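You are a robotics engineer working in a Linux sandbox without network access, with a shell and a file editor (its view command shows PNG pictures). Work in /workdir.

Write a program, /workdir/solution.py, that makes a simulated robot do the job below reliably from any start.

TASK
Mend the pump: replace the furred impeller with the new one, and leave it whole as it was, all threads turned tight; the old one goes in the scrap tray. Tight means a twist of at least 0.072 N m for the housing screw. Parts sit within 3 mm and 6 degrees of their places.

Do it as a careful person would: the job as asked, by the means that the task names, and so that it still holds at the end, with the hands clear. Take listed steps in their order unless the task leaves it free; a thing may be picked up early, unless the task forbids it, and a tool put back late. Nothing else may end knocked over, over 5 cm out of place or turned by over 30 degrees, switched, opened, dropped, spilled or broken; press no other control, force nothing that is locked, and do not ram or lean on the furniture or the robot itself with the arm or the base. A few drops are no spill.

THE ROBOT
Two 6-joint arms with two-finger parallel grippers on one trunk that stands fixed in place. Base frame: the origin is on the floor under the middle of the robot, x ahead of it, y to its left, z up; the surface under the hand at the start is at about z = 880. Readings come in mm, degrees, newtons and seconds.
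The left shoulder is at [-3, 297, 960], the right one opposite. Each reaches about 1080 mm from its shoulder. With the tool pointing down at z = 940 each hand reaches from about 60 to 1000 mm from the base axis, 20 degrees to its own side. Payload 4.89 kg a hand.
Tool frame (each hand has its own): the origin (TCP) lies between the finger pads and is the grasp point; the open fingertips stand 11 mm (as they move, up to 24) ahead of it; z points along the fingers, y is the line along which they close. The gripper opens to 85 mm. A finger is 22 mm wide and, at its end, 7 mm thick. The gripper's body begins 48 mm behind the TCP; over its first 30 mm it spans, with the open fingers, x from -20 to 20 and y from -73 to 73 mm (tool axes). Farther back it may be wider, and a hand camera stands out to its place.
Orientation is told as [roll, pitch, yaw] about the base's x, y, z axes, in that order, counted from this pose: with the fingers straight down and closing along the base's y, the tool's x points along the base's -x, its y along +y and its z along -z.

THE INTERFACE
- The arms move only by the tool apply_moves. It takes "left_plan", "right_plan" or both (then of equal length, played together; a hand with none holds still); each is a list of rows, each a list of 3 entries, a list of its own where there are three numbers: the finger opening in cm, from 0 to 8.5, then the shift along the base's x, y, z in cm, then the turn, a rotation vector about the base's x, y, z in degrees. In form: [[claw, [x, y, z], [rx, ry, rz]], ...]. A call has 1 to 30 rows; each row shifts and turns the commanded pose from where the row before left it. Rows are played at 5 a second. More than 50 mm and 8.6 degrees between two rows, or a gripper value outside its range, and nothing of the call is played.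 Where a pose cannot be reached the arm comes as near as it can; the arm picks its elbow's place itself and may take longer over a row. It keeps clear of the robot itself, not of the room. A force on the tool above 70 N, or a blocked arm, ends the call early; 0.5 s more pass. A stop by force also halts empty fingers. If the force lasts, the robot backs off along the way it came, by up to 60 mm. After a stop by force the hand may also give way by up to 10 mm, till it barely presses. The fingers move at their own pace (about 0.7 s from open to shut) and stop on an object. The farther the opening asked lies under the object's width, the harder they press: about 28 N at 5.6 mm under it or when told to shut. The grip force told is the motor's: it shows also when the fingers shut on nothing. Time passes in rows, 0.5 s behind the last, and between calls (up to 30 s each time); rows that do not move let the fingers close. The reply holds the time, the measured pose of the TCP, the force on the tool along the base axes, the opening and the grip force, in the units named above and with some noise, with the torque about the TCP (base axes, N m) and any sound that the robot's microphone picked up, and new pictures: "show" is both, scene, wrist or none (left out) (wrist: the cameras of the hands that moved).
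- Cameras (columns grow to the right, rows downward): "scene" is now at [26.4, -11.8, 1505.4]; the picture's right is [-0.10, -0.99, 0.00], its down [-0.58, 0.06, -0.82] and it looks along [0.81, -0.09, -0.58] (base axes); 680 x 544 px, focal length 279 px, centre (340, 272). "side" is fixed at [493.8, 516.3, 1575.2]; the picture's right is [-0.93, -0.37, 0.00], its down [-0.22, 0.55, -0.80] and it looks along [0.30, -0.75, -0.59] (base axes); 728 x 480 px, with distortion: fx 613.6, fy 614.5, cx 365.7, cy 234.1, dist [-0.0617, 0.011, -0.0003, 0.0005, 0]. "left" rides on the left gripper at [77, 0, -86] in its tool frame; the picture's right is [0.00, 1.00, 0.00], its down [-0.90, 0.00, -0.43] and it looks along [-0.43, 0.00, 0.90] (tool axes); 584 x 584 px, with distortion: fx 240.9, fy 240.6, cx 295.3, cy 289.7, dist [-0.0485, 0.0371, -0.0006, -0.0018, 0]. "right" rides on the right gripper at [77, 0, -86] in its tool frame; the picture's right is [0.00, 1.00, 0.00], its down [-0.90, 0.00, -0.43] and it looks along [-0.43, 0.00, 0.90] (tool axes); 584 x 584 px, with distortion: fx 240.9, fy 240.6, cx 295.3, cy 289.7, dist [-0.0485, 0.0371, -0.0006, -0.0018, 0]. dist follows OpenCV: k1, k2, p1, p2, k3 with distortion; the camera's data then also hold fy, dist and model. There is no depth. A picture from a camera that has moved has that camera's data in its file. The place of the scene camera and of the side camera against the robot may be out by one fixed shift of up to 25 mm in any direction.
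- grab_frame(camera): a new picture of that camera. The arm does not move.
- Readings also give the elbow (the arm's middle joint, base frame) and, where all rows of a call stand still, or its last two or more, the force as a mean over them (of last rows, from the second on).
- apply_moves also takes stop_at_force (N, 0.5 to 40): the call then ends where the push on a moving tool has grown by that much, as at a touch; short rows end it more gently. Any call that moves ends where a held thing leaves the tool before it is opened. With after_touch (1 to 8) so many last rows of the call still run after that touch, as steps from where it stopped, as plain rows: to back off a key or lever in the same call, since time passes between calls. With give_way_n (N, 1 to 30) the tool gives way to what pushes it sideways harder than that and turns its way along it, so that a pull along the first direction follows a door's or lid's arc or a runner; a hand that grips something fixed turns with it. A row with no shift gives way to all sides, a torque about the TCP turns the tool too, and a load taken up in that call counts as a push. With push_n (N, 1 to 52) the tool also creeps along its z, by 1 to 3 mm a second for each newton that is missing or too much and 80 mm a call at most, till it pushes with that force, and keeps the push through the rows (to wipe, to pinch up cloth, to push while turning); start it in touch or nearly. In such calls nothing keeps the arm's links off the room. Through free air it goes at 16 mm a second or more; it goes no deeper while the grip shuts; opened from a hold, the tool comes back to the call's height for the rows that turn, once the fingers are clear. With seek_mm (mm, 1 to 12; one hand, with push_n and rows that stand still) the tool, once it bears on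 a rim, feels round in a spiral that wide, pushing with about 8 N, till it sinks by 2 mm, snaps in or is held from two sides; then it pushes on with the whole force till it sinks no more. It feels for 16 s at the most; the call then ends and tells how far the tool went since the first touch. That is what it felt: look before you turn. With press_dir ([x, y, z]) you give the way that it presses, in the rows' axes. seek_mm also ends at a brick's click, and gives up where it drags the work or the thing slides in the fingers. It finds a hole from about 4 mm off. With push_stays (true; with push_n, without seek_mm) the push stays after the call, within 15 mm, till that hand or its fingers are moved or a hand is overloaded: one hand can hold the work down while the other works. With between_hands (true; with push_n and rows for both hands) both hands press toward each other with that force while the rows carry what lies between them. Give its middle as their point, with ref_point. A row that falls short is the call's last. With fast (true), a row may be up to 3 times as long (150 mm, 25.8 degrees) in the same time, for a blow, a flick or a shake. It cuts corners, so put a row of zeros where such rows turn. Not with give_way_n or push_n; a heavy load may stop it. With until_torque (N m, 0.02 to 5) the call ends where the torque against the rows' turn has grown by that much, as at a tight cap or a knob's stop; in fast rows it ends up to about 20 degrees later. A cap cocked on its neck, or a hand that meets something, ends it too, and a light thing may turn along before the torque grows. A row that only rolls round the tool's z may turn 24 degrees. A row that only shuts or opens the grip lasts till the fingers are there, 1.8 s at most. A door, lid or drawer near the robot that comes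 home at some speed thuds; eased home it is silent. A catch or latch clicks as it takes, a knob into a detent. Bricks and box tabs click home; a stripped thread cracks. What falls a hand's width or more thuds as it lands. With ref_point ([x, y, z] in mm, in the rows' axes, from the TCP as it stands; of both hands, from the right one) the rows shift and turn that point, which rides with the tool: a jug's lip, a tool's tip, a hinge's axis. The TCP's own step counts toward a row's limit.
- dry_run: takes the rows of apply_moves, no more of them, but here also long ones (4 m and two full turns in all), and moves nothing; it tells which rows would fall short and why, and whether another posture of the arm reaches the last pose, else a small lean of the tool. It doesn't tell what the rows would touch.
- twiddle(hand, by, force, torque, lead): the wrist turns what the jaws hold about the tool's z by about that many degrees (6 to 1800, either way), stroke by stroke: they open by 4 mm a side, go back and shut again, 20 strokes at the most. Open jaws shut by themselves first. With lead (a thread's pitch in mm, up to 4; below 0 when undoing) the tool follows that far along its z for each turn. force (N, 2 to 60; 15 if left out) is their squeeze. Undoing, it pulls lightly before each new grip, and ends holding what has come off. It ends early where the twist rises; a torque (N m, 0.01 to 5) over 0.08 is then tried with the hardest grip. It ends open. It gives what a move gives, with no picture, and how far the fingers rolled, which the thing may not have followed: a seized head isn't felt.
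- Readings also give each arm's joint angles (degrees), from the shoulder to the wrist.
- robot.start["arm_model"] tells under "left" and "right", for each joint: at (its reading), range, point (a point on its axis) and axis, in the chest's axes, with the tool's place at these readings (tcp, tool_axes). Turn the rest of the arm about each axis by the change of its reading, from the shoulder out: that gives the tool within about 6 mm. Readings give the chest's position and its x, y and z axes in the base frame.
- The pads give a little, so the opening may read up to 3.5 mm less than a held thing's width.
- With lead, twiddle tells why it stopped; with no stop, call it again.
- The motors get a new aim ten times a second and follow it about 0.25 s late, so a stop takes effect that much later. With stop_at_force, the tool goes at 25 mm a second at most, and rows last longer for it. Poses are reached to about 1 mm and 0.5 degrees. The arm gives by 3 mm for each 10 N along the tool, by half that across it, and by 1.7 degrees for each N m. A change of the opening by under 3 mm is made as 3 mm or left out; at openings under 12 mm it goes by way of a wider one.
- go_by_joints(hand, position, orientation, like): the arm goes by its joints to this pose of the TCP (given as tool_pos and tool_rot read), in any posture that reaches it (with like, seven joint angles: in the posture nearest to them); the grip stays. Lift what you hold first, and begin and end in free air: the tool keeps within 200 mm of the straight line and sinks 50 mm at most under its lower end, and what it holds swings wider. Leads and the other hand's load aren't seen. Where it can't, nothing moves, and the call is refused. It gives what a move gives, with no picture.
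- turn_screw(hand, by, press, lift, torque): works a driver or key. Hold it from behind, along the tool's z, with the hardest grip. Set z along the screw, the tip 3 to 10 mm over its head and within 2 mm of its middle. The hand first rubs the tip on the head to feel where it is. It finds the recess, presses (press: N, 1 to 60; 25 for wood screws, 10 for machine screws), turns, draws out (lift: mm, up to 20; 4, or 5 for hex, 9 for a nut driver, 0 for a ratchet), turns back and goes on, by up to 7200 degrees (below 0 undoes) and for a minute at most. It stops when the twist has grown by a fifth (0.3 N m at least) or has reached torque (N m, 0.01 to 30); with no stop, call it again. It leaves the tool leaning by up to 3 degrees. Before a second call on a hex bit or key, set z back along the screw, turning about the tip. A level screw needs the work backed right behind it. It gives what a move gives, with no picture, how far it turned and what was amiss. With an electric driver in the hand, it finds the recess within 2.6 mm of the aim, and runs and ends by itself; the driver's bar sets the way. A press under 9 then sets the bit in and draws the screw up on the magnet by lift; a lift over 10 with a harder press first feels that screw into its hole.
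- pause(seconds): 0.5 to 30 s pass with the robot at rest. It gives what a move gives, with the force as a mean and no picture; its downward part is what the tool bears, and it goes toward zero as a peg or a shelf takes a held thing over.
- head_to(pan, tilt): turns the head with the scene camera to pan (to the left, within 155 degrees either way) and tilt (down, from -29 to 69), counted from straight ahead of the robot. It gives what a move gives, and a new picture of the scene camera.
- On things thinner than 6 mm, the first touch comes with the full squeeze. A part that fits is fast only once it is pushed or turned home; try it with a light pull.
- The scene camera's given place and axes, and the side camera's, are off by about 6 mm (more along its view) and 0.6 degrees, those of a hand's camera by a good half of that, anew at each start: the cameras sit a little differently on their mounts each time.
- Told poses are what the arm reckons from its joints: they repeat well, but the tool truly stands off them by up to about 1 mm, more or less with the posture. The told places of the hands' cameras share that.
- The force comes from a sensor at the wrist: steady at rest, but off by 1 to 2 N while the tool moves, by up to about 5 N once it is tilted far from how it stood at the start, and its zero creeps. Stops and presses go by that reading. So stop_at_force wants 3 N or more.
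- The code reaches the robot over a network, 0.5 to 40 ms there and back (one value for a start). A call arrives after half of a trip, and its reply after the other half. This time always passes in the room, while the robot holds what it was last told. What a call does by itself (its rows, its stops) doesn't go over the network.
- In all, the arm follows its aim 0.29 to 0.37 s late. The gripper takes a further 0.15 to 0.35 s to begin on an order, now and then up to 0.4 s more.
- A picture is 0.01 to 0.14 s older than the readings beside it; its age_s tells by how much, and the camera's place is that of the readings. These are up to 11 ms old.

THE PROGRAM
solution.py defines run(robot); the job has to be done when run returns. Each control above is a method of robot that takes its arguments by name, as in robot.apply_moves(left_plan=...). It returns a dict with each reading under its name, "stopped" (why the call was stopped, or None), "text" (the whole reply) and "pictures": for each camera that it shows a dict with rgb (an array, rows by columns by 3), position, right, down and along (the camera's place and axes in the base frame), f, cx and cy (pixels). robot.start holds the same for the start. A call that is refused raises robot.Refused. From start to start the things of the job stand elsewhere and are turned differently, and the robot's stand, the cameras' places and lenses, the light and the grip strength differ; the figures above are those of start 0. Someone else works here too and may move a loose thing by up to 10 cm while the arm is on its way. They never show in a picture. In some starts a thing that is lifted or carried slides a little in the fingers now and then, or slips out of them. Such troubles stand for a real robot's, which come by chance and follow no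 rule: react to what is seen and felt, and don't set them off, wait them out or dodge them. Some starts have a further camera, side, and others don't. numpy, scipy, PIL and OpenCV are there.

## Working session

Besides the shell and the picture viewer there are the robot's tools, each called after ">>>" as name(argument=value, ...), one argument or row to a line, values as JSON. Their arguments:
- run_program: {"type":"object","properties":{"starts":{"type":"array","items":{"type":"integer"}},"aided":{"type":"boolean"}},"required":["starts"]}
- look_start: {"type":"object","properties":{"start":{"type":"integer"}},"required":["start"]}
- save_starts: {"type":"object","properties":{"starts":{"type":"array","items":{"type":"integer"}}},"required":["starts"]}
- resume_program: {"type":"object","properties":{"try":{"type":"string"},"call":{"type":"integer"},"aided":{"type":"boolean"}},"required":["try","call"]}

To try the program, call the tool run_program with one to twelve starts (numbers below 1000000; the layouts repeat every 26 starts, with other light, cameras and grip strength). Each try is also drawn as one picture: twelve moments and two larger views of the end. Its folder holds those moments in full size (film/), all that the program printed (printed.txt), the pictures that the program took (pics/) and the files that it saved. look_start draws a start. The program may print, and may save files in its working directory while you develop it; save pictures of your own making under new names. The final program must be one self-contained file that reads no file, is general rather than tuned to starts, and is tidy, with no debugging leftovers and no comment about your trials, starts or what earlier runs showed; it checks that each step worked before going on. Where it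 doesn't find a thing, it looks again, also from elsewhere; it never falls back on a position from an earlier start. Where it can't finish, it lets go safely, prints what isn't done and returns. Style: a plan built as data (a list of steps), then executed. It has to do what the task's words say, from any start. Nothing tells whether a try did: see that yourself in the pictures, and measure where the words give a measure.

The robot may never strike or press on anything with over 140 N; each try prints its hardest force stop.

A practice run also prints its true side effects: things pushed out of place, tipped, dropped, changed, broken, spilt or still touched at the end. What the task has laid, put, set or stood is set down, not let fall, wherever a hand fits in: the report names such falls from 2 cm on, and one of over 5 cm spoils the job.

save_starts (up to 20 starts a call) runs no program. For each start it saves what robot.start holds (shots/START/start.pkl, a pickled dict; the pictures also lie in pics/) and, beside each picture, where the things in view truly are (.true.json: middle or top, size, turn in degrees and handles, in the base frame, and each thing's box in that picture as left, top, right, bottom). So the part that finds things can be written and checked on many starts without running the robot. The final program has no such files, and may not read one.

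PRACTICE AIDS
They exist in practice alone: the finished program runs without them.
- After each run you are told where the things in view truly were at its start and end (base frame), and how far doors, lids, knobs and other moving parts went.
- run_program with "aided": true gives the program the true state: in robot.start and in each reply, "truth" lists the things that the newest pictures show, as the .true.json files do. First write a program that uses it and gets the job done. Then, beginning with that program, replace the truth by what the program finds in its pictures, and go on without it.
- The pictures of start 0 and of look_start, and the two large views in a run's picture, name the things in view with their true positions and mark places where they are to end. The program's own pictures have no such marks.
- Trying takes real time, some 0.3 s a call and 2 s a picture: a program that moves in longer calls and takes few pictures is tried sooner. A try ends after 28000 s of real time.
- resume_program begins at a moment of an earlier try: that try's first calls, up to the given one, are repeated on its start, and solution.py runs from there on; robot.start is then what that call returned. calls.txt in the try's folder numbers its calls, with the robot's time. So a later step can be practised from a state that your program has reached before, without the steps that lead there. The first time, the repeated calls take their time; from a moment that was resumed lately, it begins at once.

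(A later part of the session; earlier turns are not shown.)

```bash
cd /workdir && cat src/60_screws.py
```

```text
# ---------------------------------------------------------------------------
# The screwdriver and the screws
# ---------------------------------------------------------------------------

# Where along the driver it is gripped. From behind, the handle's end rests on the gripper's palm.
ON_COLLAR, ON_GRIP, FROM_BEHIND = 86.0, 42.0, 49.3
WIDTHS = {ON_COLLAR: 27.0, ON_GRIP: 31.5, FROM_BEHIND: 31.0}
ROUND_HANDLE = 46.0  # the opening that passes round the handle
LEFT_ROLL = -60.0  # of the left hand's grip against the right one's, when the driver passes between them
OVER_SCREW, FREE_SCREW, TIGHT_SCREW = 21.0, 12.0, 6.8  # heights of the tip over the motor's face
ROUND_BOWL = ((0, 72, 0), (50, 62, 8), (74, 20, 12))  # the tip's way from one side to the back: x, y, lean
STROKE, PRESS, LIFT = 280.0, 3.3, 6.3
MOST_STROKES = 24
TIGHT = 0.14  # N m


def driver_grip(driver, along, like, depth=6.0):
    """The tool's pose on the driver, near the axes like: from behind, or across it with the camera toward the tip."""
    if along == FROM_BEHIND:
        return Pose(driver(Z * along), swing(like[:, 2], driver.R[:, 2]) @ like)
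    return backed(Pose(driver(Z * along), swing(like[:, 0], driver.R[:, 2]) @ like), depth)


def across(direction, like):
    """Tool axes with x along the direction, and z as near to like as that leaves it."""
    y = unit(np.cross(like, direction))
    return np.array([direction, y, np.cross(direction, y)]).T


class Screwing(Bench):
    def __init__(self, robot):
        super().__init__(robot)
        self.along = None  # where the driver is gripped now
        self.grip_in_doubt = False
        self.driver_home = None
        self.screw = self.recess = None  # the screw in work, and the height of the recess in its head

    @property
    def holder(self):
        return next((hand for hand in (self.left, self.right) if hand.load is self.driver), None)

    def nearer_hand(self, point):
        return self.right if point[1] < 60 else self.left

    def grip_for_pick(self, hand):
        """Where along it and at what pose the hand can grip the loose driver; None if it cannot."""
        driver, along = self.driver.pose, ON_GRIP if hand is self.main else ON_COLLAR
        obstacles, axis = self.obstacles(self.driver), driver.R[:, 2]
        best = across(axis, -Z if axis[2] > -0.7 else turn(Z * hand.arm.bearing(driver.p)) @ X)
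        for margin, roll in product(MARGINS, sorted(range(-60, 61, 15), key=abs)):
            tool = driver_grip(driver, along, turn(axis * roll) @ best, 12.5)
            if tool.R[2, 2] < 0.15 and fits_in(tool, WIDTHS[along], ROUND_HANDLE, obstacles, margin) \
                    and hand.arm.reaches(tool, tool.shifted(Z * 20), backed(tool, 30)):
                return along, tool
        return None

    def pick_driver(self):
        hand = self.nearer_hand(self.driver.pose(self.driver.middle))
        self.park(self.other(hand))
        far = self.locate(self.driver, hand)
        if not self.grip_for_pick(hand):
            self.park(hand)
            hand = self.other(hand)
        if not self.grip_for_pick(hand):
            raise Trouble("no hand can get at the screwdriver")
        along, tool = self.grip_for_pick(hand)
        near = hand.look(*self.way_over(hand, hand.arm.drawn_in(backed(tool, 80))), claw=ROUND_HANDLE)
        self.confirm(self.driver, [far, near])
        tr(self.readings, 'screwdriver')  #D
        self.driver_home = self.driver_home or self.driver.pose
        tool = driver_grip(self.driver.pose, along, tool.R, 12.5)
        hand.settle(backed(tool, 40))
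        if hand.feel(tool.p - hand.aim.p, 8) and norm(hand.pose.p - tool.p) > 6:
            raise Trouble("the fingers met something on their way to the screwdriver")
        hand.grip(WIDTHS[along])
        hand.take_up(self.driver, self.driver.pose)
        self.along = along
        hand.move(hand.aim.shifted(Z * 20), pace=SLOW)
        rise = self.pump.p[2] + INLET_TOP + 40 - min(hand.aim(hand.held(end))[2] for end in (0 * TIP, TIP))
        hand.move(hand.arm.drawn_in(hand.aim.shifted(Z * rise)), pace=CARRY)

    def carry_driver(self, goal):
        """Take the held driver to a pose of the hand, over the pump if that is in the way."""
        hand = self.holder
        poses, over = (hand.aim, goal), []
        sides = [(pose.p - self.pump.p)[1] for pose in poses]
        if max(sides) > -55 and min(sides) < 55:
            for pose in poses:
                rise = self.pump.p[2] + INLET_TOP + 40 - min(pose(hand.held(end))[2] for end in (0 * TIP, TIP))
                over += [hand.arm.drawn_in(pose.shifted(Z * rise))] if rise > 2 else []
        hand.move(*over, goal, pace=CARRY)

    def measure_driver(self):
        """See how the driver sits in the hand: held across, with both hands' cameras."""
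        hand = self.holder
        if self.along == FROM_BEHIND:
            return hand.follow_load(hand.look())
        views = [hand.look(), self.other(hand).look()]
        best, most = None, 0.6 * SEEN
        for slip in sorted(product(range(-16, 17, 8), [0], range(-25, 26, 5)), key=norm):
            pose, share = fit_pose(views, driver_shape, hand.pose @ slid(hand.held, *slip), vec(4, 4, 4, 3, 3, 0),
                                   self.driver.reaches)
            if share > most + 0.05:
                best, most = pose, share
            if most > SEEN - norm(slip) / 150:
                break
        if not best:
            raise Trouble("the screwdriver is not to be made out in the hand")
        before = hand.held  #D
        hand.held = hand.pose.inverse() @ best
        log('held', hand.name, hand.held.p, hand.held(TIP), 'moved', hand.held(TIP) - before(TIP), most)  #D

    def show_driver(self, along):
        """Hold the driver out to the other hand, low over the board; gives that hand's pose to grip it there."""
        giver, taker, side = self.holder, self.other(self.holder), self.helper.side
        if FROM_BEHIND in (along, self.along):
            axes = {self.helper: pointing(unit(vec(0, -side, -1)), -90 * side),
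                    self.main: pointing(unit(vec(0, side, -1)), 0)}
            place = self.pump.p + vec(-20, 135 * side, 78)
        else:
            axes = {hand: turn(X * -60 * hand.side) @ DOWN for hand in (giver, taker)}
            place = self.pump.p + vec(-20, 135 * side, 130)
        if self.along == FROM_BEHIND:
            self.round_bowl(side)
        giving = Pose(place - axes[giver] @ giver.held(Z * ON_COLLAR), axes[giver])
        if angle_between(giver.aim.R[:, 2], giving.R[:, 2]) > 10 or norm(giver.aim.p - giving.p) > 30:
            self.park(taker)
        self.carry_driver(giving)
        waiting = backed(driver_grip(giving @ giver.held, along, axes[taker]), 105 if along == FROM_BEHIND else 75)
        if along == FROM_BEHIND:
            waiting = waiting.turned(turn(waiting.R[:, 1] * -30), place)
        taker.move(backed(waiting, 75), waiting, claw=54, rest=1)
        self.measure_driver()
        return driver_grip(giver.pose @ giver.held, along, axes[taker])

    def hand_over(self, along, roll=0.0):
        """The other hand takes the driver. A hand behind it rolls, so that it grips the handle's two flats
        and so that the driver comes back to the board the same way up."""
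        giver, taker = self.holder, self.other(self.holder)
        goal = self.show_driver(along)
        driver = giver.pose @ giver.held
        closing = heading(driver.R.T @ goal.R[:, 1])
        if along == FROM_BEHIND:
            goal = backed(goal.turned(turn(driver.R[:, 2] * wrap(90 - closing, 180)), driver.p), 5)
        elif self.along == FROM_BEHIND:
            giver.move(giver.aim.turned(turn(driver.R[:, 2] * wrap(closing - roll, 180)), driver.p), rest=1)
        log('closing', closing)  #D
        taker.settle(backed(goal, 60))
        if taker.feel(goal.p - taker.aim.p, 8, SLOW):
            raise Trouble("the hand met something on its way to the screwdriver")
        if along == FROM_BEHIND and not taker.feel(goal.R[:, 2] * 11, 3.5, 2.0):
            raise Trouble("the palm has not met the screwdriver")
        taker.grip(WIDTHS[along])
        driver, retreat = giver.pose @ giver.held, 105 if self.along == FROM_BEHIND else 75
        giver.release(54)
        taker.take_up(self.driver, driver)
        log('taken', taker.held.p, taker.held(TIP))  #D
        if along == FROM_BEHIND:
            taker.held.p[2] = -FROM_BEHIND
        self.along, self.grip_in_doubt = along, False
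        giver.move(backed(giver.aim, retreat), pace=15)
        giver.move(backed(giver.aim, 70))

    def ready_driver(self):
        """Get the driver into the main hand, from behind."""
        if not self.holder:
            self.pick_driver()
        if self.holder is self.main and (self.along != FROM_BEHIND or self.grip_in_doubt):
            self.hand_over(ON_COLLAR)
        if self.holder is self.helper:
            self.hand_over(FROM_BEHIND)
        self.park(self.helper)

    def driver_is_home(self):
        return not self.holder and all(norm((self.driver.pose(end) - self.driver_home(end))[:2]) < 25
                                       for end in (0 * TIP, TIP))

    def stow_driver(self):
        """Free the main hand: the driver waits in the left hand, low over the table, or goes back to its place."""
        if self.holder and self.along == FROM_BEHIND:
            self.hand_over(ON_COLLAR)
        if self.holder is self.helper is self.left:
            self.carry_driver(Pose(self.board(vec(-10, 500, 90)), pointing(-Z, -90)))
        else:
            self.return_driver()
            self.park(self.helper)

    def return_driver(self):
        if self.driver_is_home():
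            return
        if not self.holder:
            self.pick_driver()
        if self.along == FROM_BEHIND:
            self.hand_over(ON_COLLAR, LEFT_ROLL if self.helper is self.left else 0.0)
        if self.holder is self.left:
            self.hand_over(ON_GRIP if self.along == ON_COLLAR else ON_COLLAR)
        hand, home = self.right, self.driver_home
        self.park(self.left)
        roll = heading(home.R.T @ -Z) - heading(hand.held.R[2])
        down = home.nudged(vec(0, 0, 0, 0, 0, roll)) @ hand.held.inverse()
        log('roll', roll)  #D
        self.carry_driver(hand.arm.drawn_in(down.shifted(vec(0, -20, 90))))
        hand.move(down.shifted(Z * 20), pace=15)
        if not hand.feel(-Z * 32, 4, 2.5):
            raise Trouble("the screwdriver has not met the board")
        self.driver.pose = home
        hand.release(ROUND_HANDLE)
        hand.move(backed(hand.aim, 45), pace=SLOW)
        self.locate(self.driver, hand)
        if not self.driver_is_home():
            raise Trouble("the screwdriver has not stayed in its place")

    def driver_at(self, point, least_lean=0.0):
        """The main hand's pose that has the tip at a point of the pump's frame, as upright as the arm reaches."""
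        hand, tip = self.main, self.pump(point)
        for lean in np.arange(least_lean, least_lean + 14, 0.25):
            axes = pointing(leaning(hand.arm.bearing(tip), lean)[:, 2], 0)
            pose = Pose(tip - axes @ hand.held(TIP), axes)
            if hand.arm.reaches(pose):
                return pose
        raise Trouble("the screw is out of reach")

    def round_bowl(self, side):
        """Bring the driver to that side of the pump, going round the back, away from the table's edge."""
        if self.tip()[1] * side < 0:
            way = [(x, -y * side, lean) for x, y, lean in ROUND_BOWL]
            way += [(x, y * side, lean) for x, y, lean in ROUND_BOWL[::-1]]
            self.main.move(*(self.driver_at(vec(x, y, OVER_SCREW + 10), lean) for x, y, lean in way), pace=20)

    def tip(self):
        """The driver's tip in the pump's frame."""
        return self.pump.inverse()(self.main.pose(self.main.held(TIP)))

    def at_tip(self, steps, **options):
        return self.main.about(self.main.held(TIP), steps, **options)

    def tip_to(self, height):
        """Rows that take the aim for the tip to that height."""
        rise = self.pump.p[2] + height - self.main.aim(self.main.held(TIP))[2]
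        return [(Z * rise / 2, np.zeros(3))] * 2 + [STILL]

    def rolls(self, angle, most=23.5):
        """Rows that roll the driver. Round a tip that is off the tool's axis they must be shorter."""
        most = min(most, math.degrees(1.8 / max(1.0, norm(self.main.held(TIP)[:2]))))
        count = math.ceil(abs(angle) / max(most, 8.0))
        return [(np.zeros(3), self.main.aim.R[:, 2] * angle / max(1, count))] * count

    def centre_tip(self, rows):
        """Play the rows, see how the driver sits and where the pump has shifted, and centre the tip over the screw."""
        hand = self.main
        self.at_tip(rows + [STILL] * 2, show="wrist")
        view = hand.view()
        hand.follow_load(view)
        pump, share = fit_pose([view], housing_shape, self.pump, vec(1, 1, 0, 0, 0, 0.5))
        log('      pump', pump.p - self.pump.p, pump.yaw, share, 'tip', self.main.held(TIP))  #D
        if share > SEEN:
            self.housing.pose = self.pump = pump
        if abs(hand.held(Z * (FROM_BEHIND + PADS))[0]) > 6.5:
            raise Trouble("the screwdriver has slid too far in the grip")
        for _ in range(3):
            miss = self.pump.R @ (self.screw - self.tip()) * vec(1, 1, 0)
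            if norm(miss) < 0.6:
                break
            self.at_tip([(miss, np.zeros(3))] + [STILL] * 2)

    def press_tip(self):
        """Press the tip into the screw, feeling for it first if its height is not known."""
        if not self.recess:
            if not self.main.feel(-Z * (self.tip()[2] - 3), 3.5, pace=2.0) or self.tip()[2] < FLANGE_THICK + 1:
                raise Trouble("the screwdriver's tip has not met the screw")
            log('contact', self.tip())  #D
            self.recess = self.tip()[2] - 1.2
        self.at_tip(self.tip_to(self.recess - PRESS))

    def straighten(self):
        """Turn a driver that has slid askew back between the pads, by moving the hand while the screw holds the tip."""
        hand = self.main
        self.press_tip()
        off = hand.held(TIP)[0]
        slack = hand.aim.R[:, 0] * math.copysign(2.0, off)
        hand.play([((hand.aim.R[:, 0] * off + slack) / 3, np.zeros(3))] * 3 + [STILL, (-slack, np.zeros(3))])
        st(hand, 'straightened')  #D
        hand.held = slid(hand.held, 0, 0, -math.degrees(off / (hand.held(TIP)[2] - PADS)))

    def wind_back(self, way):
        """Lift the tip, roll back to where a stroke begins, and stand the driver straight over the screw."""
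        hand = self.main
        lift = self.tip_to(self.recess + LIFT) if self.recess else self.tip_to(OVER_SCREW)
        self.centre_tip(lift + self.rolls(hand.side * hand.wrist - way * STROKE / 2))
        for _ in range(3):
            if abs(hand.held(TIP)[0]) < 3.5:
                return
            self.straighten()
            self.centre_tip(self.tip_to(self.recess + LIFT))
        raise Trouble("the screwdriver does not sit straight in the hand")

    def stroke(self, rows, **options):
        """Press the tip into the screw and roll; tells whether a torque has ended the stroke.
        The recess's height is forgotten if the tip is not in it."""
        hand = self.main
        zero = hand.force[2]
        self.press_tip()
        stopped = self.at_tip(rows, **options)
        log('  stroke', self.readings['t'], self.tip() - self.screw, hand.force, hand.twist, hand.opening)  #D
        seated = norm((self.tip() - self.screw)[:2]) < 3 and (stopped or hand.force[2] - zero > 2.5)
        self.recess = self.tip()[2] if seated else None
        return bool(stopped)

    @contextmanager
    def at_screw(self, side):
        """Bring the driver over the screw on that side, and lift it off afterwards."""
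        hand = self.main
        self.ready_driver()
        self.screw, self.recess = SCREWS[0] * side, None
        self.round_bowl(side)
        beside = vec(0, ROUND_BOWL[0][1] * side, OVER_SCREW + 10)
        try:
            hand.move(self.driver_at(beside), self.driver_at(self.screw + Z * OVER_SCREW), pace=20)
            self.centre_tip([])
            yield
        finally:
            if hand.load:
                clear = [(self.pump.R @ Y * side * 8, np.zeros(3))] * 2
                self.at_tip(self.tip_to(OVER_SCREW) + clear + self.rolls(hand.yaw_of(hand.aim)) + [STILL])
                hand.aim = hand.pose
                hand.move(self.driver_at(beside), pace=20)
            tr(self.robot.grab_frame(camera='scene'), 'housing screw')  #D

    def undo(self, side):
        """Turn a screw out till it rises no more; it stays standing in the housing's flange."""
        heights = []
        with self.at_screw(side):
            for _ in range(MOST_STROKES):
                self.wind_back(-1)
                self.stroke(self.rolls(-STROKE), until_torque=0.3)
                heights += [self.recess] if self.recess else []
                idle = sum(height > heights[-1] - 0.45 for height in heights[:-1])
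                if idle >= 2 and heights[-1] > FREE_SCREW - 1.5:
                    log('heights', np.array(heights))  #D
                    return
                if idle >= 5:
                    break
            log('heights', np.array(heights))  #D
            raise Trouble("the screw does not come up")

    def is_tight(self, zero):
        """Turn on in small steps and feel whether the screw resists enough."""
        self.press_tip()
        for _ in range(10):
            self.at_tip(self.rolls(4) + [STILL] * 3)
            log('   twist', self.main.twist - zero, self.tip(), self.main.force, self.main.opening)  #D
            if self.main.twist - zero > TIGHT:
                return True
        return False

    def tighten(self, side):
        with self.at_screw(side):
            for _ in range(MOST_STROKES):
                self.wind_back(1)
                zero = self.main.twist
                far = self.recess and self.recess > TIGHT_SCREW + 1.5
                stopped = self.stroke(self.rolls(STROKE, 23.5 if far else 10), until_torque=0.07)
                if stopped and self.recess and self.is_tight(zero):
                    if self.tip()[2] > TIGHT_SCREW + 2:
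                        raise Trouble("the screw jams before it is home")
                    return
            raise Trouble("the screw does not come tight")
```

```bash
cd /workdir && cat src/70_job.py src/80_run.py
```

```text
# ---------------------------------------------------------------------------
# The parts, and the job as a whole
# ---------------------------------------------------------------------------

ATTEMPTS = 5
OVER_PINS, ON_PINS, SCREWS_IN = 13.6, 9.0, 4.0  # heights of the housing as it goes down on the motor
TWIST = 3.2  # a little more than the housing's play on its pins


class StillScrewed(Trouble):
    """The housing does not come off."""


class Job(Screwing):
    def can_work(self, tool, part, obstacles, margin):
        """Whether the hand fits in at that pose, and the arm reaches it and can lift the part free."""
        return fits_in(tool, part.width, part.claw, obstacles, margin) \
            and self.main.arm.reaches(tool, tool.shifted(Z * (part.depth + 8)))

    def setting(self, part, held, goal, margins=MARGINS):
        """The goal, turned by the part's fold so that the hand can set it there as it holds it; or None."""
        obstacles, bearing = self.obstacles(part), self.main.arm.bearing(goal.p)
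        goals = [goal.nudged(vec(0, 0, 0, 0, 0, angle)) for angle in np.arange(0, 360, part.fold)]
        offsets = [abs(self.main.yaw_of(each @ held.inverse()) - bearing) for each in goals]
        for margin, (offset, each) in product(margins, sorted(zip(offsets, goals), key=lambda pair: pair[0])):
            if offset < 130 and self.can_work(each @ held.inverse(), part, obstacles, margin):
                return each
        return None

    def choose_grip(self, part, goal):
        """The part's pose in the tool's frame for a grip that works both where it stands and at the goal."""
        obstacles, bearing = self.obstacles(part), self.main.arm.bearing(part.pose.p)
        options = sorted(product(range(0, 31, 5), range(-120, 121, 20)), key=lambda both: both[0] + abs(both[1]) / 8)
        for margin, (lean, yaw) in product(MARGINS, options):
            axes = swing(Z, part.pose.R[:, 2]) @ leaning(bearing + yaw, lean)
            tool = backed(Pose(part.pose(Z * (part.tips + 11 * math.sin(math.radians(lean)))), axes), FINGERTIPS)
            held = tool.inverse() @ part.pose
            if self.can_work(tool, part, obstacles, margin) and self.setting(part, held, goal, [margin]):
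                log('grip for', part.name, lean, yaw, margin)  #D
                return held
        raise Trouble(f"the hand cannot get at the {part.name}")

    def take(self, part, goal):
        """Grip a part and lift it free."""
        hand = self.main
        if hand.load is part:
            return
        far = self.locate(part, hand)
        held = self.choose_grip(part, goal)
        over = hand.arm.drawn_in((part.pose @ held.inverse()).shifted(part.pose.R[:, 2] * 40))
        self.confirm(part, [far, hand.look(*self.way_over(hand, over), claw=part.claw)])
        tr(self.readings, part.name)  #D
        down = -part.pose.R[:, 2] * (part.height - part.tips + 6)
        hand.settle((part.pose @ held.inverse()).shifted(-down), pace=15)
        goal_height = hand.aim.p[2] + down[2]
        if hand.feel(down, 6) and hand.pose.p[2] > goal_height + 4:
            raise Trouble(f"the fingers met something on their way to the {part.name}")
        hand.grip(part.width)
        hand.take_up(part, part.pose)
        start = hand.aim
        if part is self.housing and part.pose.p[2] < self.pump.p[2] - 20:
            self.trail_screws()
        for force in (4.5, 6.0):
            if not hand.feel(start.p + Z * (part.depth + 8) - hand.aim.p, force, 3.0):
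                return
        hand.move(start, pace=SLOW)
        hand.release(part.claw)
        raise (StillScrewed if part is self.housing else Trouble)(f"the {part.name} does not come free")

    def twisted(self, tool, angle, rise):
        """A pose of the hand that holds the housing, raised, and turned about the point between the pins' holes."""
        return tool.turned(turn(Z * angle), tool(self.main.held(X * PINS[0][0]))).shifted(Z * rise)

    def trail_screws(self):
        """Twist the housing as it rises from the table, so that its loose screws trail to one side of their holes."""
        start = self.main.aim
        self.main.move(*(self.twisted(start, angle, rise) for angle, rise in ((0, 2), (5, 2), (6, 8))), pace=3)

    def lower_on_pins(self, seat):
        """Feel the housing over its two pins, and slide it down twisted against them:
        that brings the trailed screws right over their threads."""
        hand = self.main
        if hand.feel(Z * (seat.p[2] + OVER_PINS - hand.aim.p[2]), 4, 2.5):
            raise Trouble("the housing does not go over the strainer")
        for k in range(14):
            middle = seat.shifted(turn(Z * 137.5 * k) @ X * 0.55 * math.sqrt(k))
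            hand.settle(middle.shifted(Z * OVER_PINS), pace=SLOW)
            zero = hand.twist  #D
            if not hand.feel(Z * (ON_PINS - OVER_PINS), 3.5, 1.5):
                break
            hand.move(middle.shifted(Z * OVER_PINS), pace=SLOW)
        else:
            raise Trouble("the housing does not go over its pins")
        hand.move(self.twisted(middle, TWIST, ON_PINS), pace=3, rest=1)
        log('      pins', k, hand.pose.p - self.twisted(middle, TWIST, 0).p, rotvec(hand.pose.R @ seat.R.T)[2], hand.twist - zero, hand.force)  #D
        hand.move(self.twisted(middle, TWIST, SCREWS_IN), middle.shifted(Z * SCREWS_IN), pace=1.7)

    def hover(self, goal):
        """Carry the held part over its goal, and see how it now sits in the fingers; gives the picture."""
        hand, part = self.main, self.main.load
        goal = self.setting(part, hand.held, goal)
        if not goal:
            raise Trouble(f"the {part.name} cannot be set down as it is held")
        view = hand.look(*self.way_over(hand, (goal @ hand.held.inverse()).shifted(Z * (part.depth + 8))), pace=20)
        hand.follow_load(view)
        tr(self.readings, part.name); log('      reckoned', (hand.pose @ hand.held).p)  #D
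        return view

    def put(self, goal, seat=False):
        """Lower the hovering part till it stands, and let go. On a seat it is felt in if need be."""
        hand, part = self.main, self.main.load
        goal = goal.nudged(vec(0, 0, 0, 0, 0, part.fold * round(((hand.pose @ hand.held).yaw - goal.yaw) / part.fold)))

        def left_to_go():
            return (hand.pose @ hand.held).p[2] - goal.p[2]

        down = goal @ hand.held.inverse()
        hand.settle(down.shifted(Z * (part.depth + 5)), pace=SLOW)
        on_pins = seat and part is self.housing
        if on_pins:
            self.lower_on_pins(down)
        met = hand.feel(-Z * (left_to_go() + 7), 8 if on_pins else 4, 2.5)
        st(hand, 'put'); log('      left', (hand.pose @ hand.held).p - goal.p)  #D
        for _ in range(2):
            if seat and not on_pins and left_to_go() > 2.5:
                hand.play([STILL] * 2, push_n=9, seek_mm=4, press_dir=[0, 0, -1])
                hand.aim = hand.pose
                hand.move(Pose((hand.pose @ hand.held).p, goal.R) @ hand.held.inverse(), pace=SLOW)
                st(hand, 'seek'); extra(self.readings); log('      left', (hand.pose @ hand.held).p - goal.p)  #D
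        if not met or left_to_go() > 8:
            raise Trouble(f"the {part.name} does not go down to its place")
        part.pose = hand.pose @ hand.held
        hand.release(part.claw)
        hand.move(hand.aim.shifted(Z * (part.height - part.tips + 10)), pace=SLOW)

    def set_aside(self, part):
        self.stow_driver()
        place = self.free_place(part)
        self.take(part, place)
        self.hover(place)
        self.put(place)
        self.locate(part, self.main)
        if part.pose.p[2] > self.board.p[2] + 10:
            raise Trouble(f"the {part.name} does not stand on the table")

    def tray_floor(self):
        return self.tray.pose.shifted(Z * TRAY_FLOOR)

    def scrap_old(self):
        self.stow_driver()
        self.locate(self.tray, self.main)
        self.take(self.old, self.tray_floor())
        pose, share = self.tray.fit([self.hover(self.tray_floor())], self.tray.pose, LEVEL)
        if share < 0.7 * SEEN or norm(pose.p - self.tray.pose.p) > 8:
            raise Trouble("the scrap tray is no longer where it was seen")
        self.put(self.tray_floor())
        self.check_scrap()

    def check_scrap(self):
        view = self.locate(self.old, self.main)
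        self.tray.pose, share = self.tray.fit([view], self.tray.pose, LEVEL)
        if share < 0.7 * SEEN:
            self.locate(self.tray, self.main)
        x, y, z = np.abs(self.tray.pose.inverse()(self.old.pose.p))
        if x > TRAY_HALF[0] - 20 or y > TRAY_HALF[1] - 20 or z > 12:
            raise Trouble("the furred impeller does not lie in the scrap tray")

    def inspect(self, plate):
        """Two pictures of the pump. Where the motor's face shows, its pose is taken from them."""
        hand = self.main
        views = [self.look_at(hand, self.pump(Z * 20), 160, yaw) for yaw in (-55, 55)]
        if plate:
            pump, share = fit_pose(views, plate, self.pump, vec(3, 3, 0, 0, 0, 2))
            log('plate', pump.p, pump.yaw, share); tr(self.readings, 'motor')  #D
            if share < 0.7 * SEEN:
                raise Trouble("the motor's face is not to be made out")
            self.pump = pump
        return views

    def mount(self, part):
        """Set a part on the motor and check that it sits."""
        self.stow_driver()
        if part is self.new and self.main.load is not part and norm(part.pose.p - self.pump.p) > 40:
            self.inspect(bare_plate_shape)
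        self.take(part, self.pump)
        self.hover(self.pump)
        self.put(self.pump, seat=True)
        views = self.inspect(None if part is self.housing else plate_shape)
        pose, share = part.fit(views, part.pose, vec(3, 3, 3, 3, 3, 3))
        off = self.pump.inverse() @ pose
        log('SEAT', part.name, off.p, off.yaw, off.tilt, share); tr(self.readings, part.name)  #D
        if share < 0.8 * SEEN or norm(off.p[:2]) > 2.5 or off.p[2] > 1.8 or off.tilt > 3 or abs(wrap(off.yaw, part.fold)) > 5:
            raise Trouble(f"the {part.name} does not sit right")
        part.pose = pose
        if part is self.housing:
            self.pump = upright((*pose.p[:2], self.pump.p[2]), pose.yaw)

    def clear_hands(self):
        self.park(self.left)
        self.park(self.right)

    def recover(self):
        """Bring both hands into free air, with what they safely hold."""
        self.grip_in_doubt = True
        for hand in (self.left, self.right):
            hand.aim = hand.pose
            if isinstance(hand.load, Part):
                rise = min(hand.load.depth + 8, self.clear_height(hand) - hand.aim.p[2])
                hand.move(hand.arm.drawn_in(hand.aim.shifted(Z * max(rise, 0))), pace=5)
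            elif not hand.load and hand.claw < OPEN:
                if hand.opening > 3:
                    hand.release(min(OPEN, max(hand.claw, hand.opening + 20)))
                hand.move(hand.arm.drawn_in(backed(hand.aim, 75)), pace=SLOW)
                hand.release(OPEN)

    def set_down(self):
        """Stand the held part on the table, to be gripped anew or to be left there."""
        if isinstance(self.main.load, Part):
            hand, part = self.main, self.main.load
            place = self.free_place(part)
            place = self.setting(part, hand.held, place) or place
            hand.move(*self.way_over(hand, (place @ hand.held.inverse()).shifted(Z * (part.depth + 8))), pace=20)
            self.put(place)

    def plan(self):
        return [
            ("find the pump", self.find_board),
            ("calibrate the helper's camera", lambda: self.calibrate(self.helper)),
            ("calibrate the main hand's camera", lambda: self.calibrate(self.main)),
            ("note the places", self.note_places),
            ("undo the first screw", lambda: self.undo(self.helper.side)),
            ("undo the second screw", lambda: self.undo(self.main.side)),
            ("take off the housing", lambda: self.set_aside(self.housing)),
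            ("take off the strainer", lambda: self.set_aside(self.strainer)),
            ("put the furred impeller in the scrap tray", self.scrap_old),
            ("fit the new impeller", lambda: self.mount(self.new)),
            ("fit the strainer", lambda: self.mount(self.strainer)),
            ("fit the housing", lambda: self.mount(self.housing)),
            ("tighten the first screw", lambda: self.tighten(self.helper.side)),
            ("tighten the second screw", lambda: self.tighten(self.main.side)),
            ("put the screwdriver back", self.return_driver),
            ("clear the hands", self.clear_hands),
        ]


def attempt(robot, action):
    """Run an action; gives what went wrong, or None."""
    try:
        action()
    except (Trouble, robot.Refused) as trouble:
        return trouble
    return None


def execute(robot, job, index=0):
    plan = job.plan()
    names = [name for name, _ in plan]
    failures = dict.fromkeys(names, 0)
    while index < len(plan):
        name, action = plan[index]
        log('STEP', name, 't', job.readings['t']); dump(job, f'step{index}')  #D
        trouble = attempt(robot, action)
        if not trouble:
            index, job.headroom = index + 1, HEADROOM
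            continue
        print(f"Trying to {name}: {trouble}.")
        log('TROUBLE', trouble, 't', job.readings['t']); tr(robot.grab_frame(camera='scene'), '')  #D
        failures[name] += 1
        job.headroom += 60 * isinstance(trouble, Bumped)
        attempt(robot, job.recover)
        if failures[name] >= ATTEMPTS:
            for step in [job.set_down] + [job.return_driver] * bool(job.holder) + [job.clear_hands]:
                attempt(robot, step)
            print("Not done: " + "; ".join(names[index:]) + ".")
            return
        if failures[name] >= 2:
            attempt(robot, job.set_down)
        if isinstance(trouble, StillScrewed):
            index = names.index("undo the first screw")
    print("Done: the pump has its new impeller and both screws are tight.")


def run(robot):
    execute(robot, Job(robot))
```

```bash
cd /workdir && cat src/30_shapes.py && cat dev/e_cycle.txt && cat dev/dbg.py dev/mk.sh
```

```text
# ---------------------------------------------------------------------------
# The things of the job. Each frame lies in the middle of the thing's underside
# (the board's: on its top, under the pump), with x away from the pump's outlet.
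# ---------------------------------------------------------------------------

PIXEL_OFFSET = 0.5
TABLE_TOP = 880.0
BOARD_MIDDLE, BOARD_HALF, BOARD_THICK = vec(10, 0, 0), (85.0, 280.0), 10.0
PLATE_TOP = 66.0  # the motor's face, over the board
FLANGE_HALF, FLANGE_THICK = (50.0, 56.0), 5.0
BOWL_RADIUS, BOWL_TOP = 39.0, 58.7
INLET_RADIUS, INLET_BORE, INLET_TOP = 16.0, 11.8, 84.1
SCREWS = (vec(0, 48, 0), vec(0, -48, 0))
PINS = (vec(36, 44, 11.1), vec(36, -44, 11.1))
SHAFT_TOP = 21.5
TRAY_HALF, TRAY_FLOOR, TRAY_TOP = (60.0, 47.5), 4.0, 28.0

HOUSING = [(0, BOWL_RADIUS), (BOWL_TOP, BOWL_RADIUS), (BOWL_TOP + 0.1, INLET_RADIUS), (INLET_TOP, INLET_RADIUS)]
STRAINER = [(0, 30), (33, 30), (33.1, 8), (50, 8)]
IMPELLER = [(0, 25), (12, 25), (12.1, 8), (27, 8)]
TRAY = [(0, TRAY_HALF[1]), (TRAY_TOP, TRAY_HALF[1])]
PUMP = [(0, 75), (PLATE_TOP + 5, 75), (PLATE_TOP + BOWL_TOP, 42), (PLATE_TOP + INLET_TOP, 18)]

# The driver's frame lies in its handle's end, with z toward the tip.
BUTT = [(0, 6), (1, 10), (3, 13.3), (6, 15.4), (16.3, 16.3)]
GRIP = [(16.3, 16.3), (54, 16.1), (66, 14.6), (77.5, 12.4)]
COLLAR = [(77.5, 12.4), (84, 12.1), (93, 13.2), (98, 12.4), (101, 9.4), (102, 5)]
SHAFT = [(102.1, 2.9), (189, 2.9)]
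BIT = [(189, 2.8), (200, 2.7), (202.5, 2.0), (204.5, 0.8)]
DRIVER = BUTT + GRIP + COLLAR + SHAFT + BIT
TIP = vec(0, 0, 204.5)


def board_shape(eye):
    outline = rectangle(*BOARD_HALF, 0.0, WARM, gap=6.0)
    outline[:, :3] += BOARD_MIDDLE
    outline[faces_eye(outline, eye), 2] = -BOARD_THICK
    return unhidden(outline, eye, lambda points: within(PUMP, points))


def housing_shape(eye):
    flange = rectangle(*FLANGE_HALF, FLANGE_THICK, LIGHT)
    flange = flange[(flange[:, 0] > -49) | (np.abs(flange[:, 1]) > 18)]
    flange[faces_eye(flange, eye), 2] = 0.3
    samples = np.vstack([flange, circle(BOWL_TOP * Z, BOWL_RADIUS, count=72),
                         flanks(eye, [(FLANGE_THICK + 3, BOWL_RADIUS), (BOWL_TOP - 2, BOWL_RADIUS)], gap=5.0)])
    return np.vstack([unhidden(samples, eye, lambda points: within(HOUSING, points)),
                      circle(INLET_TOP * Z, INLET_BORE, -LIGHT)])


def driver_shape(eye):
    samples = np.vstack([flanks(eye, BUTT, RED, 1.0), flanks(eye, GRIP, -LIGHT), flanks(eye, COLLAR, RED, 1.0),
                         flanks(eye, SHAFT, ANY, 4.0), flanks(eye, BIT, -LIGHT, 1.0),
                         arc(eye, *GRIP[0], Z, RED), arc(eye, *GRIP[-1], -Z, RED), arc(eye, *BIT[0], -Z, -LIGHT)])
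    return unhidden(samples, eye, lambda points: within(DRIVER, points))


def bands_shape(eye):
    """The red edges of the handle, which show against any background."""
    return np.vstack([arc(eye, *GRIP[0], Z, RED), arc(eye, *GRIP[-1], -Z, RED), arc(eye, 97.5, 12.5, Z, RED),
                      flanks(eye, COLLAR[1:3], RED, 1.0)])


def handle_shape(eye):
    samples = driver_shape(eye)
    return samples[samples[:, 2] < SHAFT[0][0]]


def plate_shape(eye):
    outline = rectangle(*FLANGE_HALF, 0.0, BLUE)
    return np.vstack([outline[~faces_eye(outline, eye)]]
                     + [circle(screw, 2.8, -LIGHT, 12) for screw in SCREWS]
                     + [circle(pin, 2.3, LIGHT, 12) for pin in PINS])


def bare_plate_shape(eye):
    return np.vstack([plate_shape(eye), circle(SHAFT_TOP * Z, 3.1, LIGHT, 36)])


def strainer_shape(eye):
    rim = circle(31 * Z, 29.7, BLUE)
    rim[faces_eye(rim, eye), 2] = 3.0
    samples = np.vstack([rim, circle(30.5 * Z, 26.4, -BLUE), spokes(8, 12, 25, 2.35, 32.6, BLUE),
                         flanks(eye, [(6, 29.7), (30, 29.7)], BLUE), flanks(eye, [(35, 8), (49, 8)], BLUE)])
    return unhidden(samples, eye, lambda points: within([(33, 8.5), (50, 8.5)], points))


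def impeller_shape(eye, mix):
    samples = np.vstack([circle(3 * Z, 25.1, mix, 60), spokes(6, 11, 23.5, 1.3, 12, LIGHT)])
    return np.vstack([unhidden(samples, eye, lambda points: within([(0, 8.5), (27, 8.5)], points)),
                      circle(27 * Z, 8.1, LIGHT, 20), circle(27 * Z, 3.0, -LIGHT, 16)])


def tray_shape(eye):
    rim = rectangle(*TRAY_HALF, TRAY_TOP, RED, gap=4.0, corner=10.0)
    rim[faces_eye(rim, eye), 2] = 10.0
    return rim


def fingers_shape(eye):
    """The outline of the wide open fingers' pads, in the tool's frame."""
    rows = []
    for s in (-1, 1):
        rows += [line((8.5, s * 44.5, 11), (8.5, s * 48, 11), X, -LIGHT, 0.4),
                 line((5.5, s * 42.75, 11), (-5, s * 42.75, 11), -s * Y, -LIGHT, 1.0),
                 line((-10.3, s * 42.5, 4), (-10.3, s * 42.5, -23), -X, -LIGHT, 2.0),
                 line((9, s * 50.65, 9), (9, s * 50.65, 3), s * Y, -LIGHT, 1.0)]
    return np.vstack(rows)


class Thing:
    """Something to look for, which looks the same when turned by its fold."""

    gap, spread = 4.0, vec(10, 10, 1, 0.2, 0.2, 10)
    slide, least_slide = vec(2, 1, 2, 0.3, 3, 2), 1.3  # how it may move in a grip, and what can be seen of that
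    # Where to look for it in a grip, the likely places first (across, outward, swivel), and in how many pixels round them.
    slips, reaches = [list(product([0], (0, 3, 6, 9), [0]))], (5, 4, 3, 2, 1.5)
    lying, middle = np.eye(3), vec(0, 0, 15)

    def __init__(self, name, shape, profile, fold, juts=()):
        self.name, self.fold = name, fold
        self.shape = self.boldest = shape
        self.radius, self.height = max(radius for _, radius in profile), profile[-1][0]
        self.pose = None  # where it was last seen
        self.outline = np.vstack([circle(z * Z, radius) for z, radius in profile] + list(juts))[:, :3]

    def turns(self):
        return yaws(7.5, self.fold / 2)

    def fit(self, views, guess, spread):
        """Its pose near a guess, and the share of its edges that were found."""
        pose, share = fit_pose(views, self.shape, guess, spread)
        log('      fit', self.name, pose.p, round(pose.yaw, 1), round(pose.tilt, 1), 'share', share, 'colour', float(self.has_its_colour(views[-1], pose)))  #D
        return pose, share * self.has_its_colour(views[-1], pose)

    def has_its_colour(self, view, pose):
        return True

    def shape_in_hand(self, view, pose):
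        return view.past_grippers(self.shape, pose)

    def detect(self, view, place, span):
        """Its best fit in a picture, within the span round a place."""
        guesses = scan(view, self.shape, Pose(place, self.lying), self.turns(), span, self.gap)[:5]
        return max((self.fit([view], guess, self.spread) for guess in guesses), key=lambda found: found[1])

    def hull(self):
        """Points round it, in the base frame."""
        return self.pose(self.outline)

    def fall(self, pose):
        """Reckon where it is after it has slipped out of a hand at that pose."""
        self.pose = Pose((*(pose(self.middle) - self.lying @ self.middle)[:2], TABLE_TOP + 5), self.lying)


class Part(Thing):
    """A part of the pump, which is gripped from above by its stem."""

    def __init__(self, name, shape, profile, fold, depth, **more):
        super().__init__(name, shape, profile, fold, **more)
        self.depth = depth  # how far it must rise to come free
        self.tips, self.width = profile[-2][0] + 2.5, 2 * profile[-1][1]  # of the fingers on its stem
        self.claw = self.width + 20


class SmallPart(Part):
    """A light round part, which may lie tilted over an edge."""

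    gap, spread, least_slide = 2.5, vec(10, 10, 1, 10, 10, 10), 2.8

    def turns(self):
        tilts = [np.eye(3)] + [turn(matrix @ X * 19) for matrix in yaws(45, 180)]
        return [tilt @ matrix for tilt in tilts for matrix in yaws(15, self.fold / 2)]


class Impeller(SmallPart):
    """The furred impeller is browner than the picture as a whole, the new one is not."""

    def __init__(self, name, mix, blueness):
        super().__init__(name, lambda eye: impeller_shape(eye, mix), IMPELLER, 60, 27)
        self.blueness = blueness

    def has_its_colour(self, view, pose):
        hub = view.colours_of(pose(circle(self.height * Z, 5.5, count=12)[:, :3])).mean(axis=0)
        red, _, blue = hub / np.maximum(np.median(view.rgb[::4, ::4], axis=(0, 1)), 1)
        return self.blueness[0] <= blue / (red + blue) <= self.blueness[1]


class Tray(Thing):
    def __init__(self):
        super().__init__("scrap tray", tray_shape, TRAY, 180, juts=[rectangle(*TRAY_HALF, TRAY_TOP)])

    def has_its_colour(self, view, pose):
        red, green, _ = view.colours_of(pose(rectangle(*np.subtract(TRAY_HALF, 8), TRAY_TOP)[:, :3])).T
        return np.mean(green < 0.6 * red) > 0.6


class Driver(Thing):
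    """The screwdriver. After a fall it may lean on something, or stand in a screw."""

    spread, lying, middle = vec(10, 5, 10, 0.3, 10, 0), turn(X * 93.2), vec(0, 0, 80)
    slide, least_slide = vec(2, 1, 0, 0.5, 2, 0), 0.8
    slips = [[(0, 0, 0)], list(product(range(-20, 21, 4), (0, 6, 12), range(-20, 21, 4)))]
    reaches = (8, 6, 4, 3, 2, 1.5)
    # By how much the tip points down, and how high the handle's end is over the table.
    attitudes = ((3, 22), (78, 283), (-17, 17), (86, 287), (68, 272), (25, 100), (0, 95), (-38, 17), (48, 170))

    def __init__(self):
        super().__init__("screwdriver", driver_shape, DRIVER, 360)
        self.boldest = handle_shape

    def shape_in_hand(self, view, pose):
        return bands_shape

    def detect(self, view, place, span):
        best, spread = (None, 0.0), self.spread
        for pitch, height in self.attitudes:
            start = Pose((*place[:2], TABLE_TOP + height), turn(X * (90 + pitch)))
            step = 9 / max(0.2, math.cos(math.radians(pitch)))
            for guess in scan(view, handle_shape, start, yaws(step, 180), span, 5.5)[:3]:
                guess = fit_pose([view], handle_shape, guess, spread, (8, 6, 4, 3))[0]
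                best = max(best, self.fit([view], guess, spread), key=lambda found: found[1])
            if best[1] > 0.58:
                break
            spread = vec(10, 10, 10, 10, 10, 0)
        return best

    def fall(self, pose):
        super().fall(pose)
        if pose.tilt > 160:
            self.pose = pose
_plan = Job.plan; _grip = Hand.grip; _scanned = []
def grip(h, width):
    if width == WIDTHS[FROM_BEHIND] and not _scanned and h.aim.p[0] < 740:
        _scanned.append(1); start = h.aim; out = []
        for roll in list(range(-90, 91, 15)) + [0]:
            h.move(start.turned(turn(start.R[:, 2] * roll), start.p), claw=50, rest=1)
            h.claw = SHUT; h.play([STILL]); h.play([STILL]); out.append(h.opening); h.release(50)
        log('SCAN', out)
    _grip(h, width)
def cycles(job):
    h, part = job.main, job.housing
    rng = np.random.default_rng(int(job.readings['t'] * 10))
    job.take(part, job.pump); table = part.pose @ h.held.inverse()
    job.hover(job.pump)
    for k in range(20):
        e = rng.normal(size=3).clip(-1.6, 1.6) * (0.0, 0.45)[k % 2]
        seat = job.pump.nudged(vec(e[0], e[1], 0, 0, 0, e[2])) @ h.held.inverse()
        h.settle(seat.shifted(Z * 62), pace=20); h.move(seat.shifted(Z * 20), pace=10)
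        trouble = attempt(job.robot, lambda: job.lower_on_pins(seat))
        o = job.robot.grab_frame(camera='scene')
        s = [(t['centre'], t['tilt']) for t in o.get('truth') or [] if t['name'] == 'housing screw']
        ok = len(s) == 2 and all(c[2] == 962 and t < 3 for c, t in s)
        log('TRIAL', k, e, 'ok' if ok else s, trouble or '', [(t['centre'][:2], t['yaw']) for t in o['truth'] if t['name'] == 'pump motor'])
        if any(min(norm(vec(*c[:2]) - job.pump(q)[:2]) for q in SCREWS) > 3.5 for c, t in s): break
        if h.feel(Z * 14, 6, 3): log('CAUGHT'); break
        h.move(seat.shifted(Z * 65), pace=10)
        h.move(Pose((*table.p[:2], h.aim.p[2]), table.R), table.shifted(Z * 10), pace=20)
        h.move(table, pace=2.5, rest=1)
        job.trail_screws()
        h.move(Pose((*table.p[:2], seat.p[2] + 65), table.R), pace=20)
        if k % 5 == 4: job.hover(job.pump)
def plan(job):
    return _plan(job)[:7] + [('cycles', lambda: cycles(job))]
Hand.grip = grip
Job.plan = plan
ATTEMPTS = 2
import builtins, pickle
np.set_printoptions(suppress=True, linewidth=200)
_log = open('log.txt', 'w')
def log(*a):
    builtins.print(*[np.round(x, 2) if isinstance(x, (np.ndarray, float)) else x for x in a], file=_log, flush=True)
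def st(h, tag=''):
    l = h.readings; n = h.name
    log(tag, 't', l['t'], n, l[n + '_tool_pos'], l[n + '_tool_rot'], 'F', l[n + '_wrist_force'], 'T', l[n + '_wrist_torque'], 'op', l[n + '_opening'], l[n + '_grip_force'], 'J', l[n + '_joint angles'][3], l[n + '_joint angles'][6], l.get('stopped') or '')
_n = [0]
def save(h, tag=None):
    _n[0] += 1
    d = dict(h.readings['pictures'][h.name]); d['reading'] = {k: v for k, v in h.readings.items() if k not in ('pictures', 'arm_model', 'text')}
    d['hand'] = h.name; d['mount'] = h.mount.copy()
    log('  pic', _n[0], h.name)
    pickle.dump(d, open(f'{tag or "v%03d" % _n[0]}.pkl', 'wb'))
def tr(o, *names):
    for t in o.get('truth') or []:
        if any(n in t['name'] for n in names): log('    T', t['name'], t.get('centre'), t.get('yaw'), t.get('tilt'), t.get('foot_top_z'))
def truth(o, name): return [x for x in o['truth'] if x['name'] == name]
def extra(o):
    keys = ('left_', 'right_', 'chest', 'head', 't:')
    log('    X', ' | '.join(l for l in o['text'].split('\n') if not l.startswith(keys)))
def dump(job, tag='state'):
    things = {id(v): k for k, v in job.__dict__.items() if isinstance(v, Thing)}
    def enc(v):
        if isinstance(v, Hand): return ('attr', v.name)
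        if isinstance(v, Thing): return ('attr', things[id(v)])
        if isinstance(v, Pose): return ('pose', v.p.tolist(), v.R.tolist())
        if isinstance(v, np.ndarray): return ('arr', v.tolist())
        if isinstance(v, dict): return ('dict', {k: enc(x) for k, x in v.items()})
        if isinstance(v, list): return ('list', [enc(x) for x in v])
        if isinstance(v, np.floating): return ('raw', float(v))
        return ('raw', v)
    d = {k: enc(v) for k, v in job.__dict__.items() if k not in ('robot', 'readings', 'left', 'right', 'overview') and not isinstance(v, Thing)}
    d['_things'] = {k: enc(getattr(job, k).pose) for k in things.values()}
    d['_hands'] = {h.name: {k: enc(v) for k, v in h.__dict__.items() if k not in ('robot', 'readings', 'arm', 'name')} for h in (job.left, job.right)}
    d['_start'] = {k: job.readings[k] for k in ('arm_model', 'chest position', 'chest axes')}
    d['_t'] = job.readings['t']
    open(tag + '.txt', 'w').write(repr(d))
def restore(robot, d):
    class R: pass
    r = R(); r.start = dict(d['_start']); r.start.update({k: v for k, v in robot.pause(seconds=0.5).items() if k not in d['_start']})
    job = Job(r); job.robot = job.left.robot = job.right.robot = robot
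    def dec(v):
        if v[0] == 'attr': return getattr(job, v[1])
        if v[0] == 'pose': return Pose(v[1], np.array(v[2]))
        if v[0] == 'arr': return np.array(v[1])
        if v[0] == 'dict': return {k: dec(x) for k, x in v[1].items()}
        if v[0] == 'list': return [dec(x) for x in v[1]]
        return v[1]
    for k, v in d.items():
        if k[0] != '_': setattr(job, k, dec(v))
    for k, v in d['_things'].items(): getattr(job, k).pose = dec(v)
    for n, attrs in d['_hands'].items():
        for k, v in attrs.items(): setattr(getattr(job, n), k, dec(v))
    return job
#!/bin/bash
# builds an experiment: library + debug helpers + stdin
cd /workdir; cat src/[1-8]*.py dev/dbg.py - > solution.py; python3 -c "import ast;ast.parse(open('solution.py').read())"; date
```

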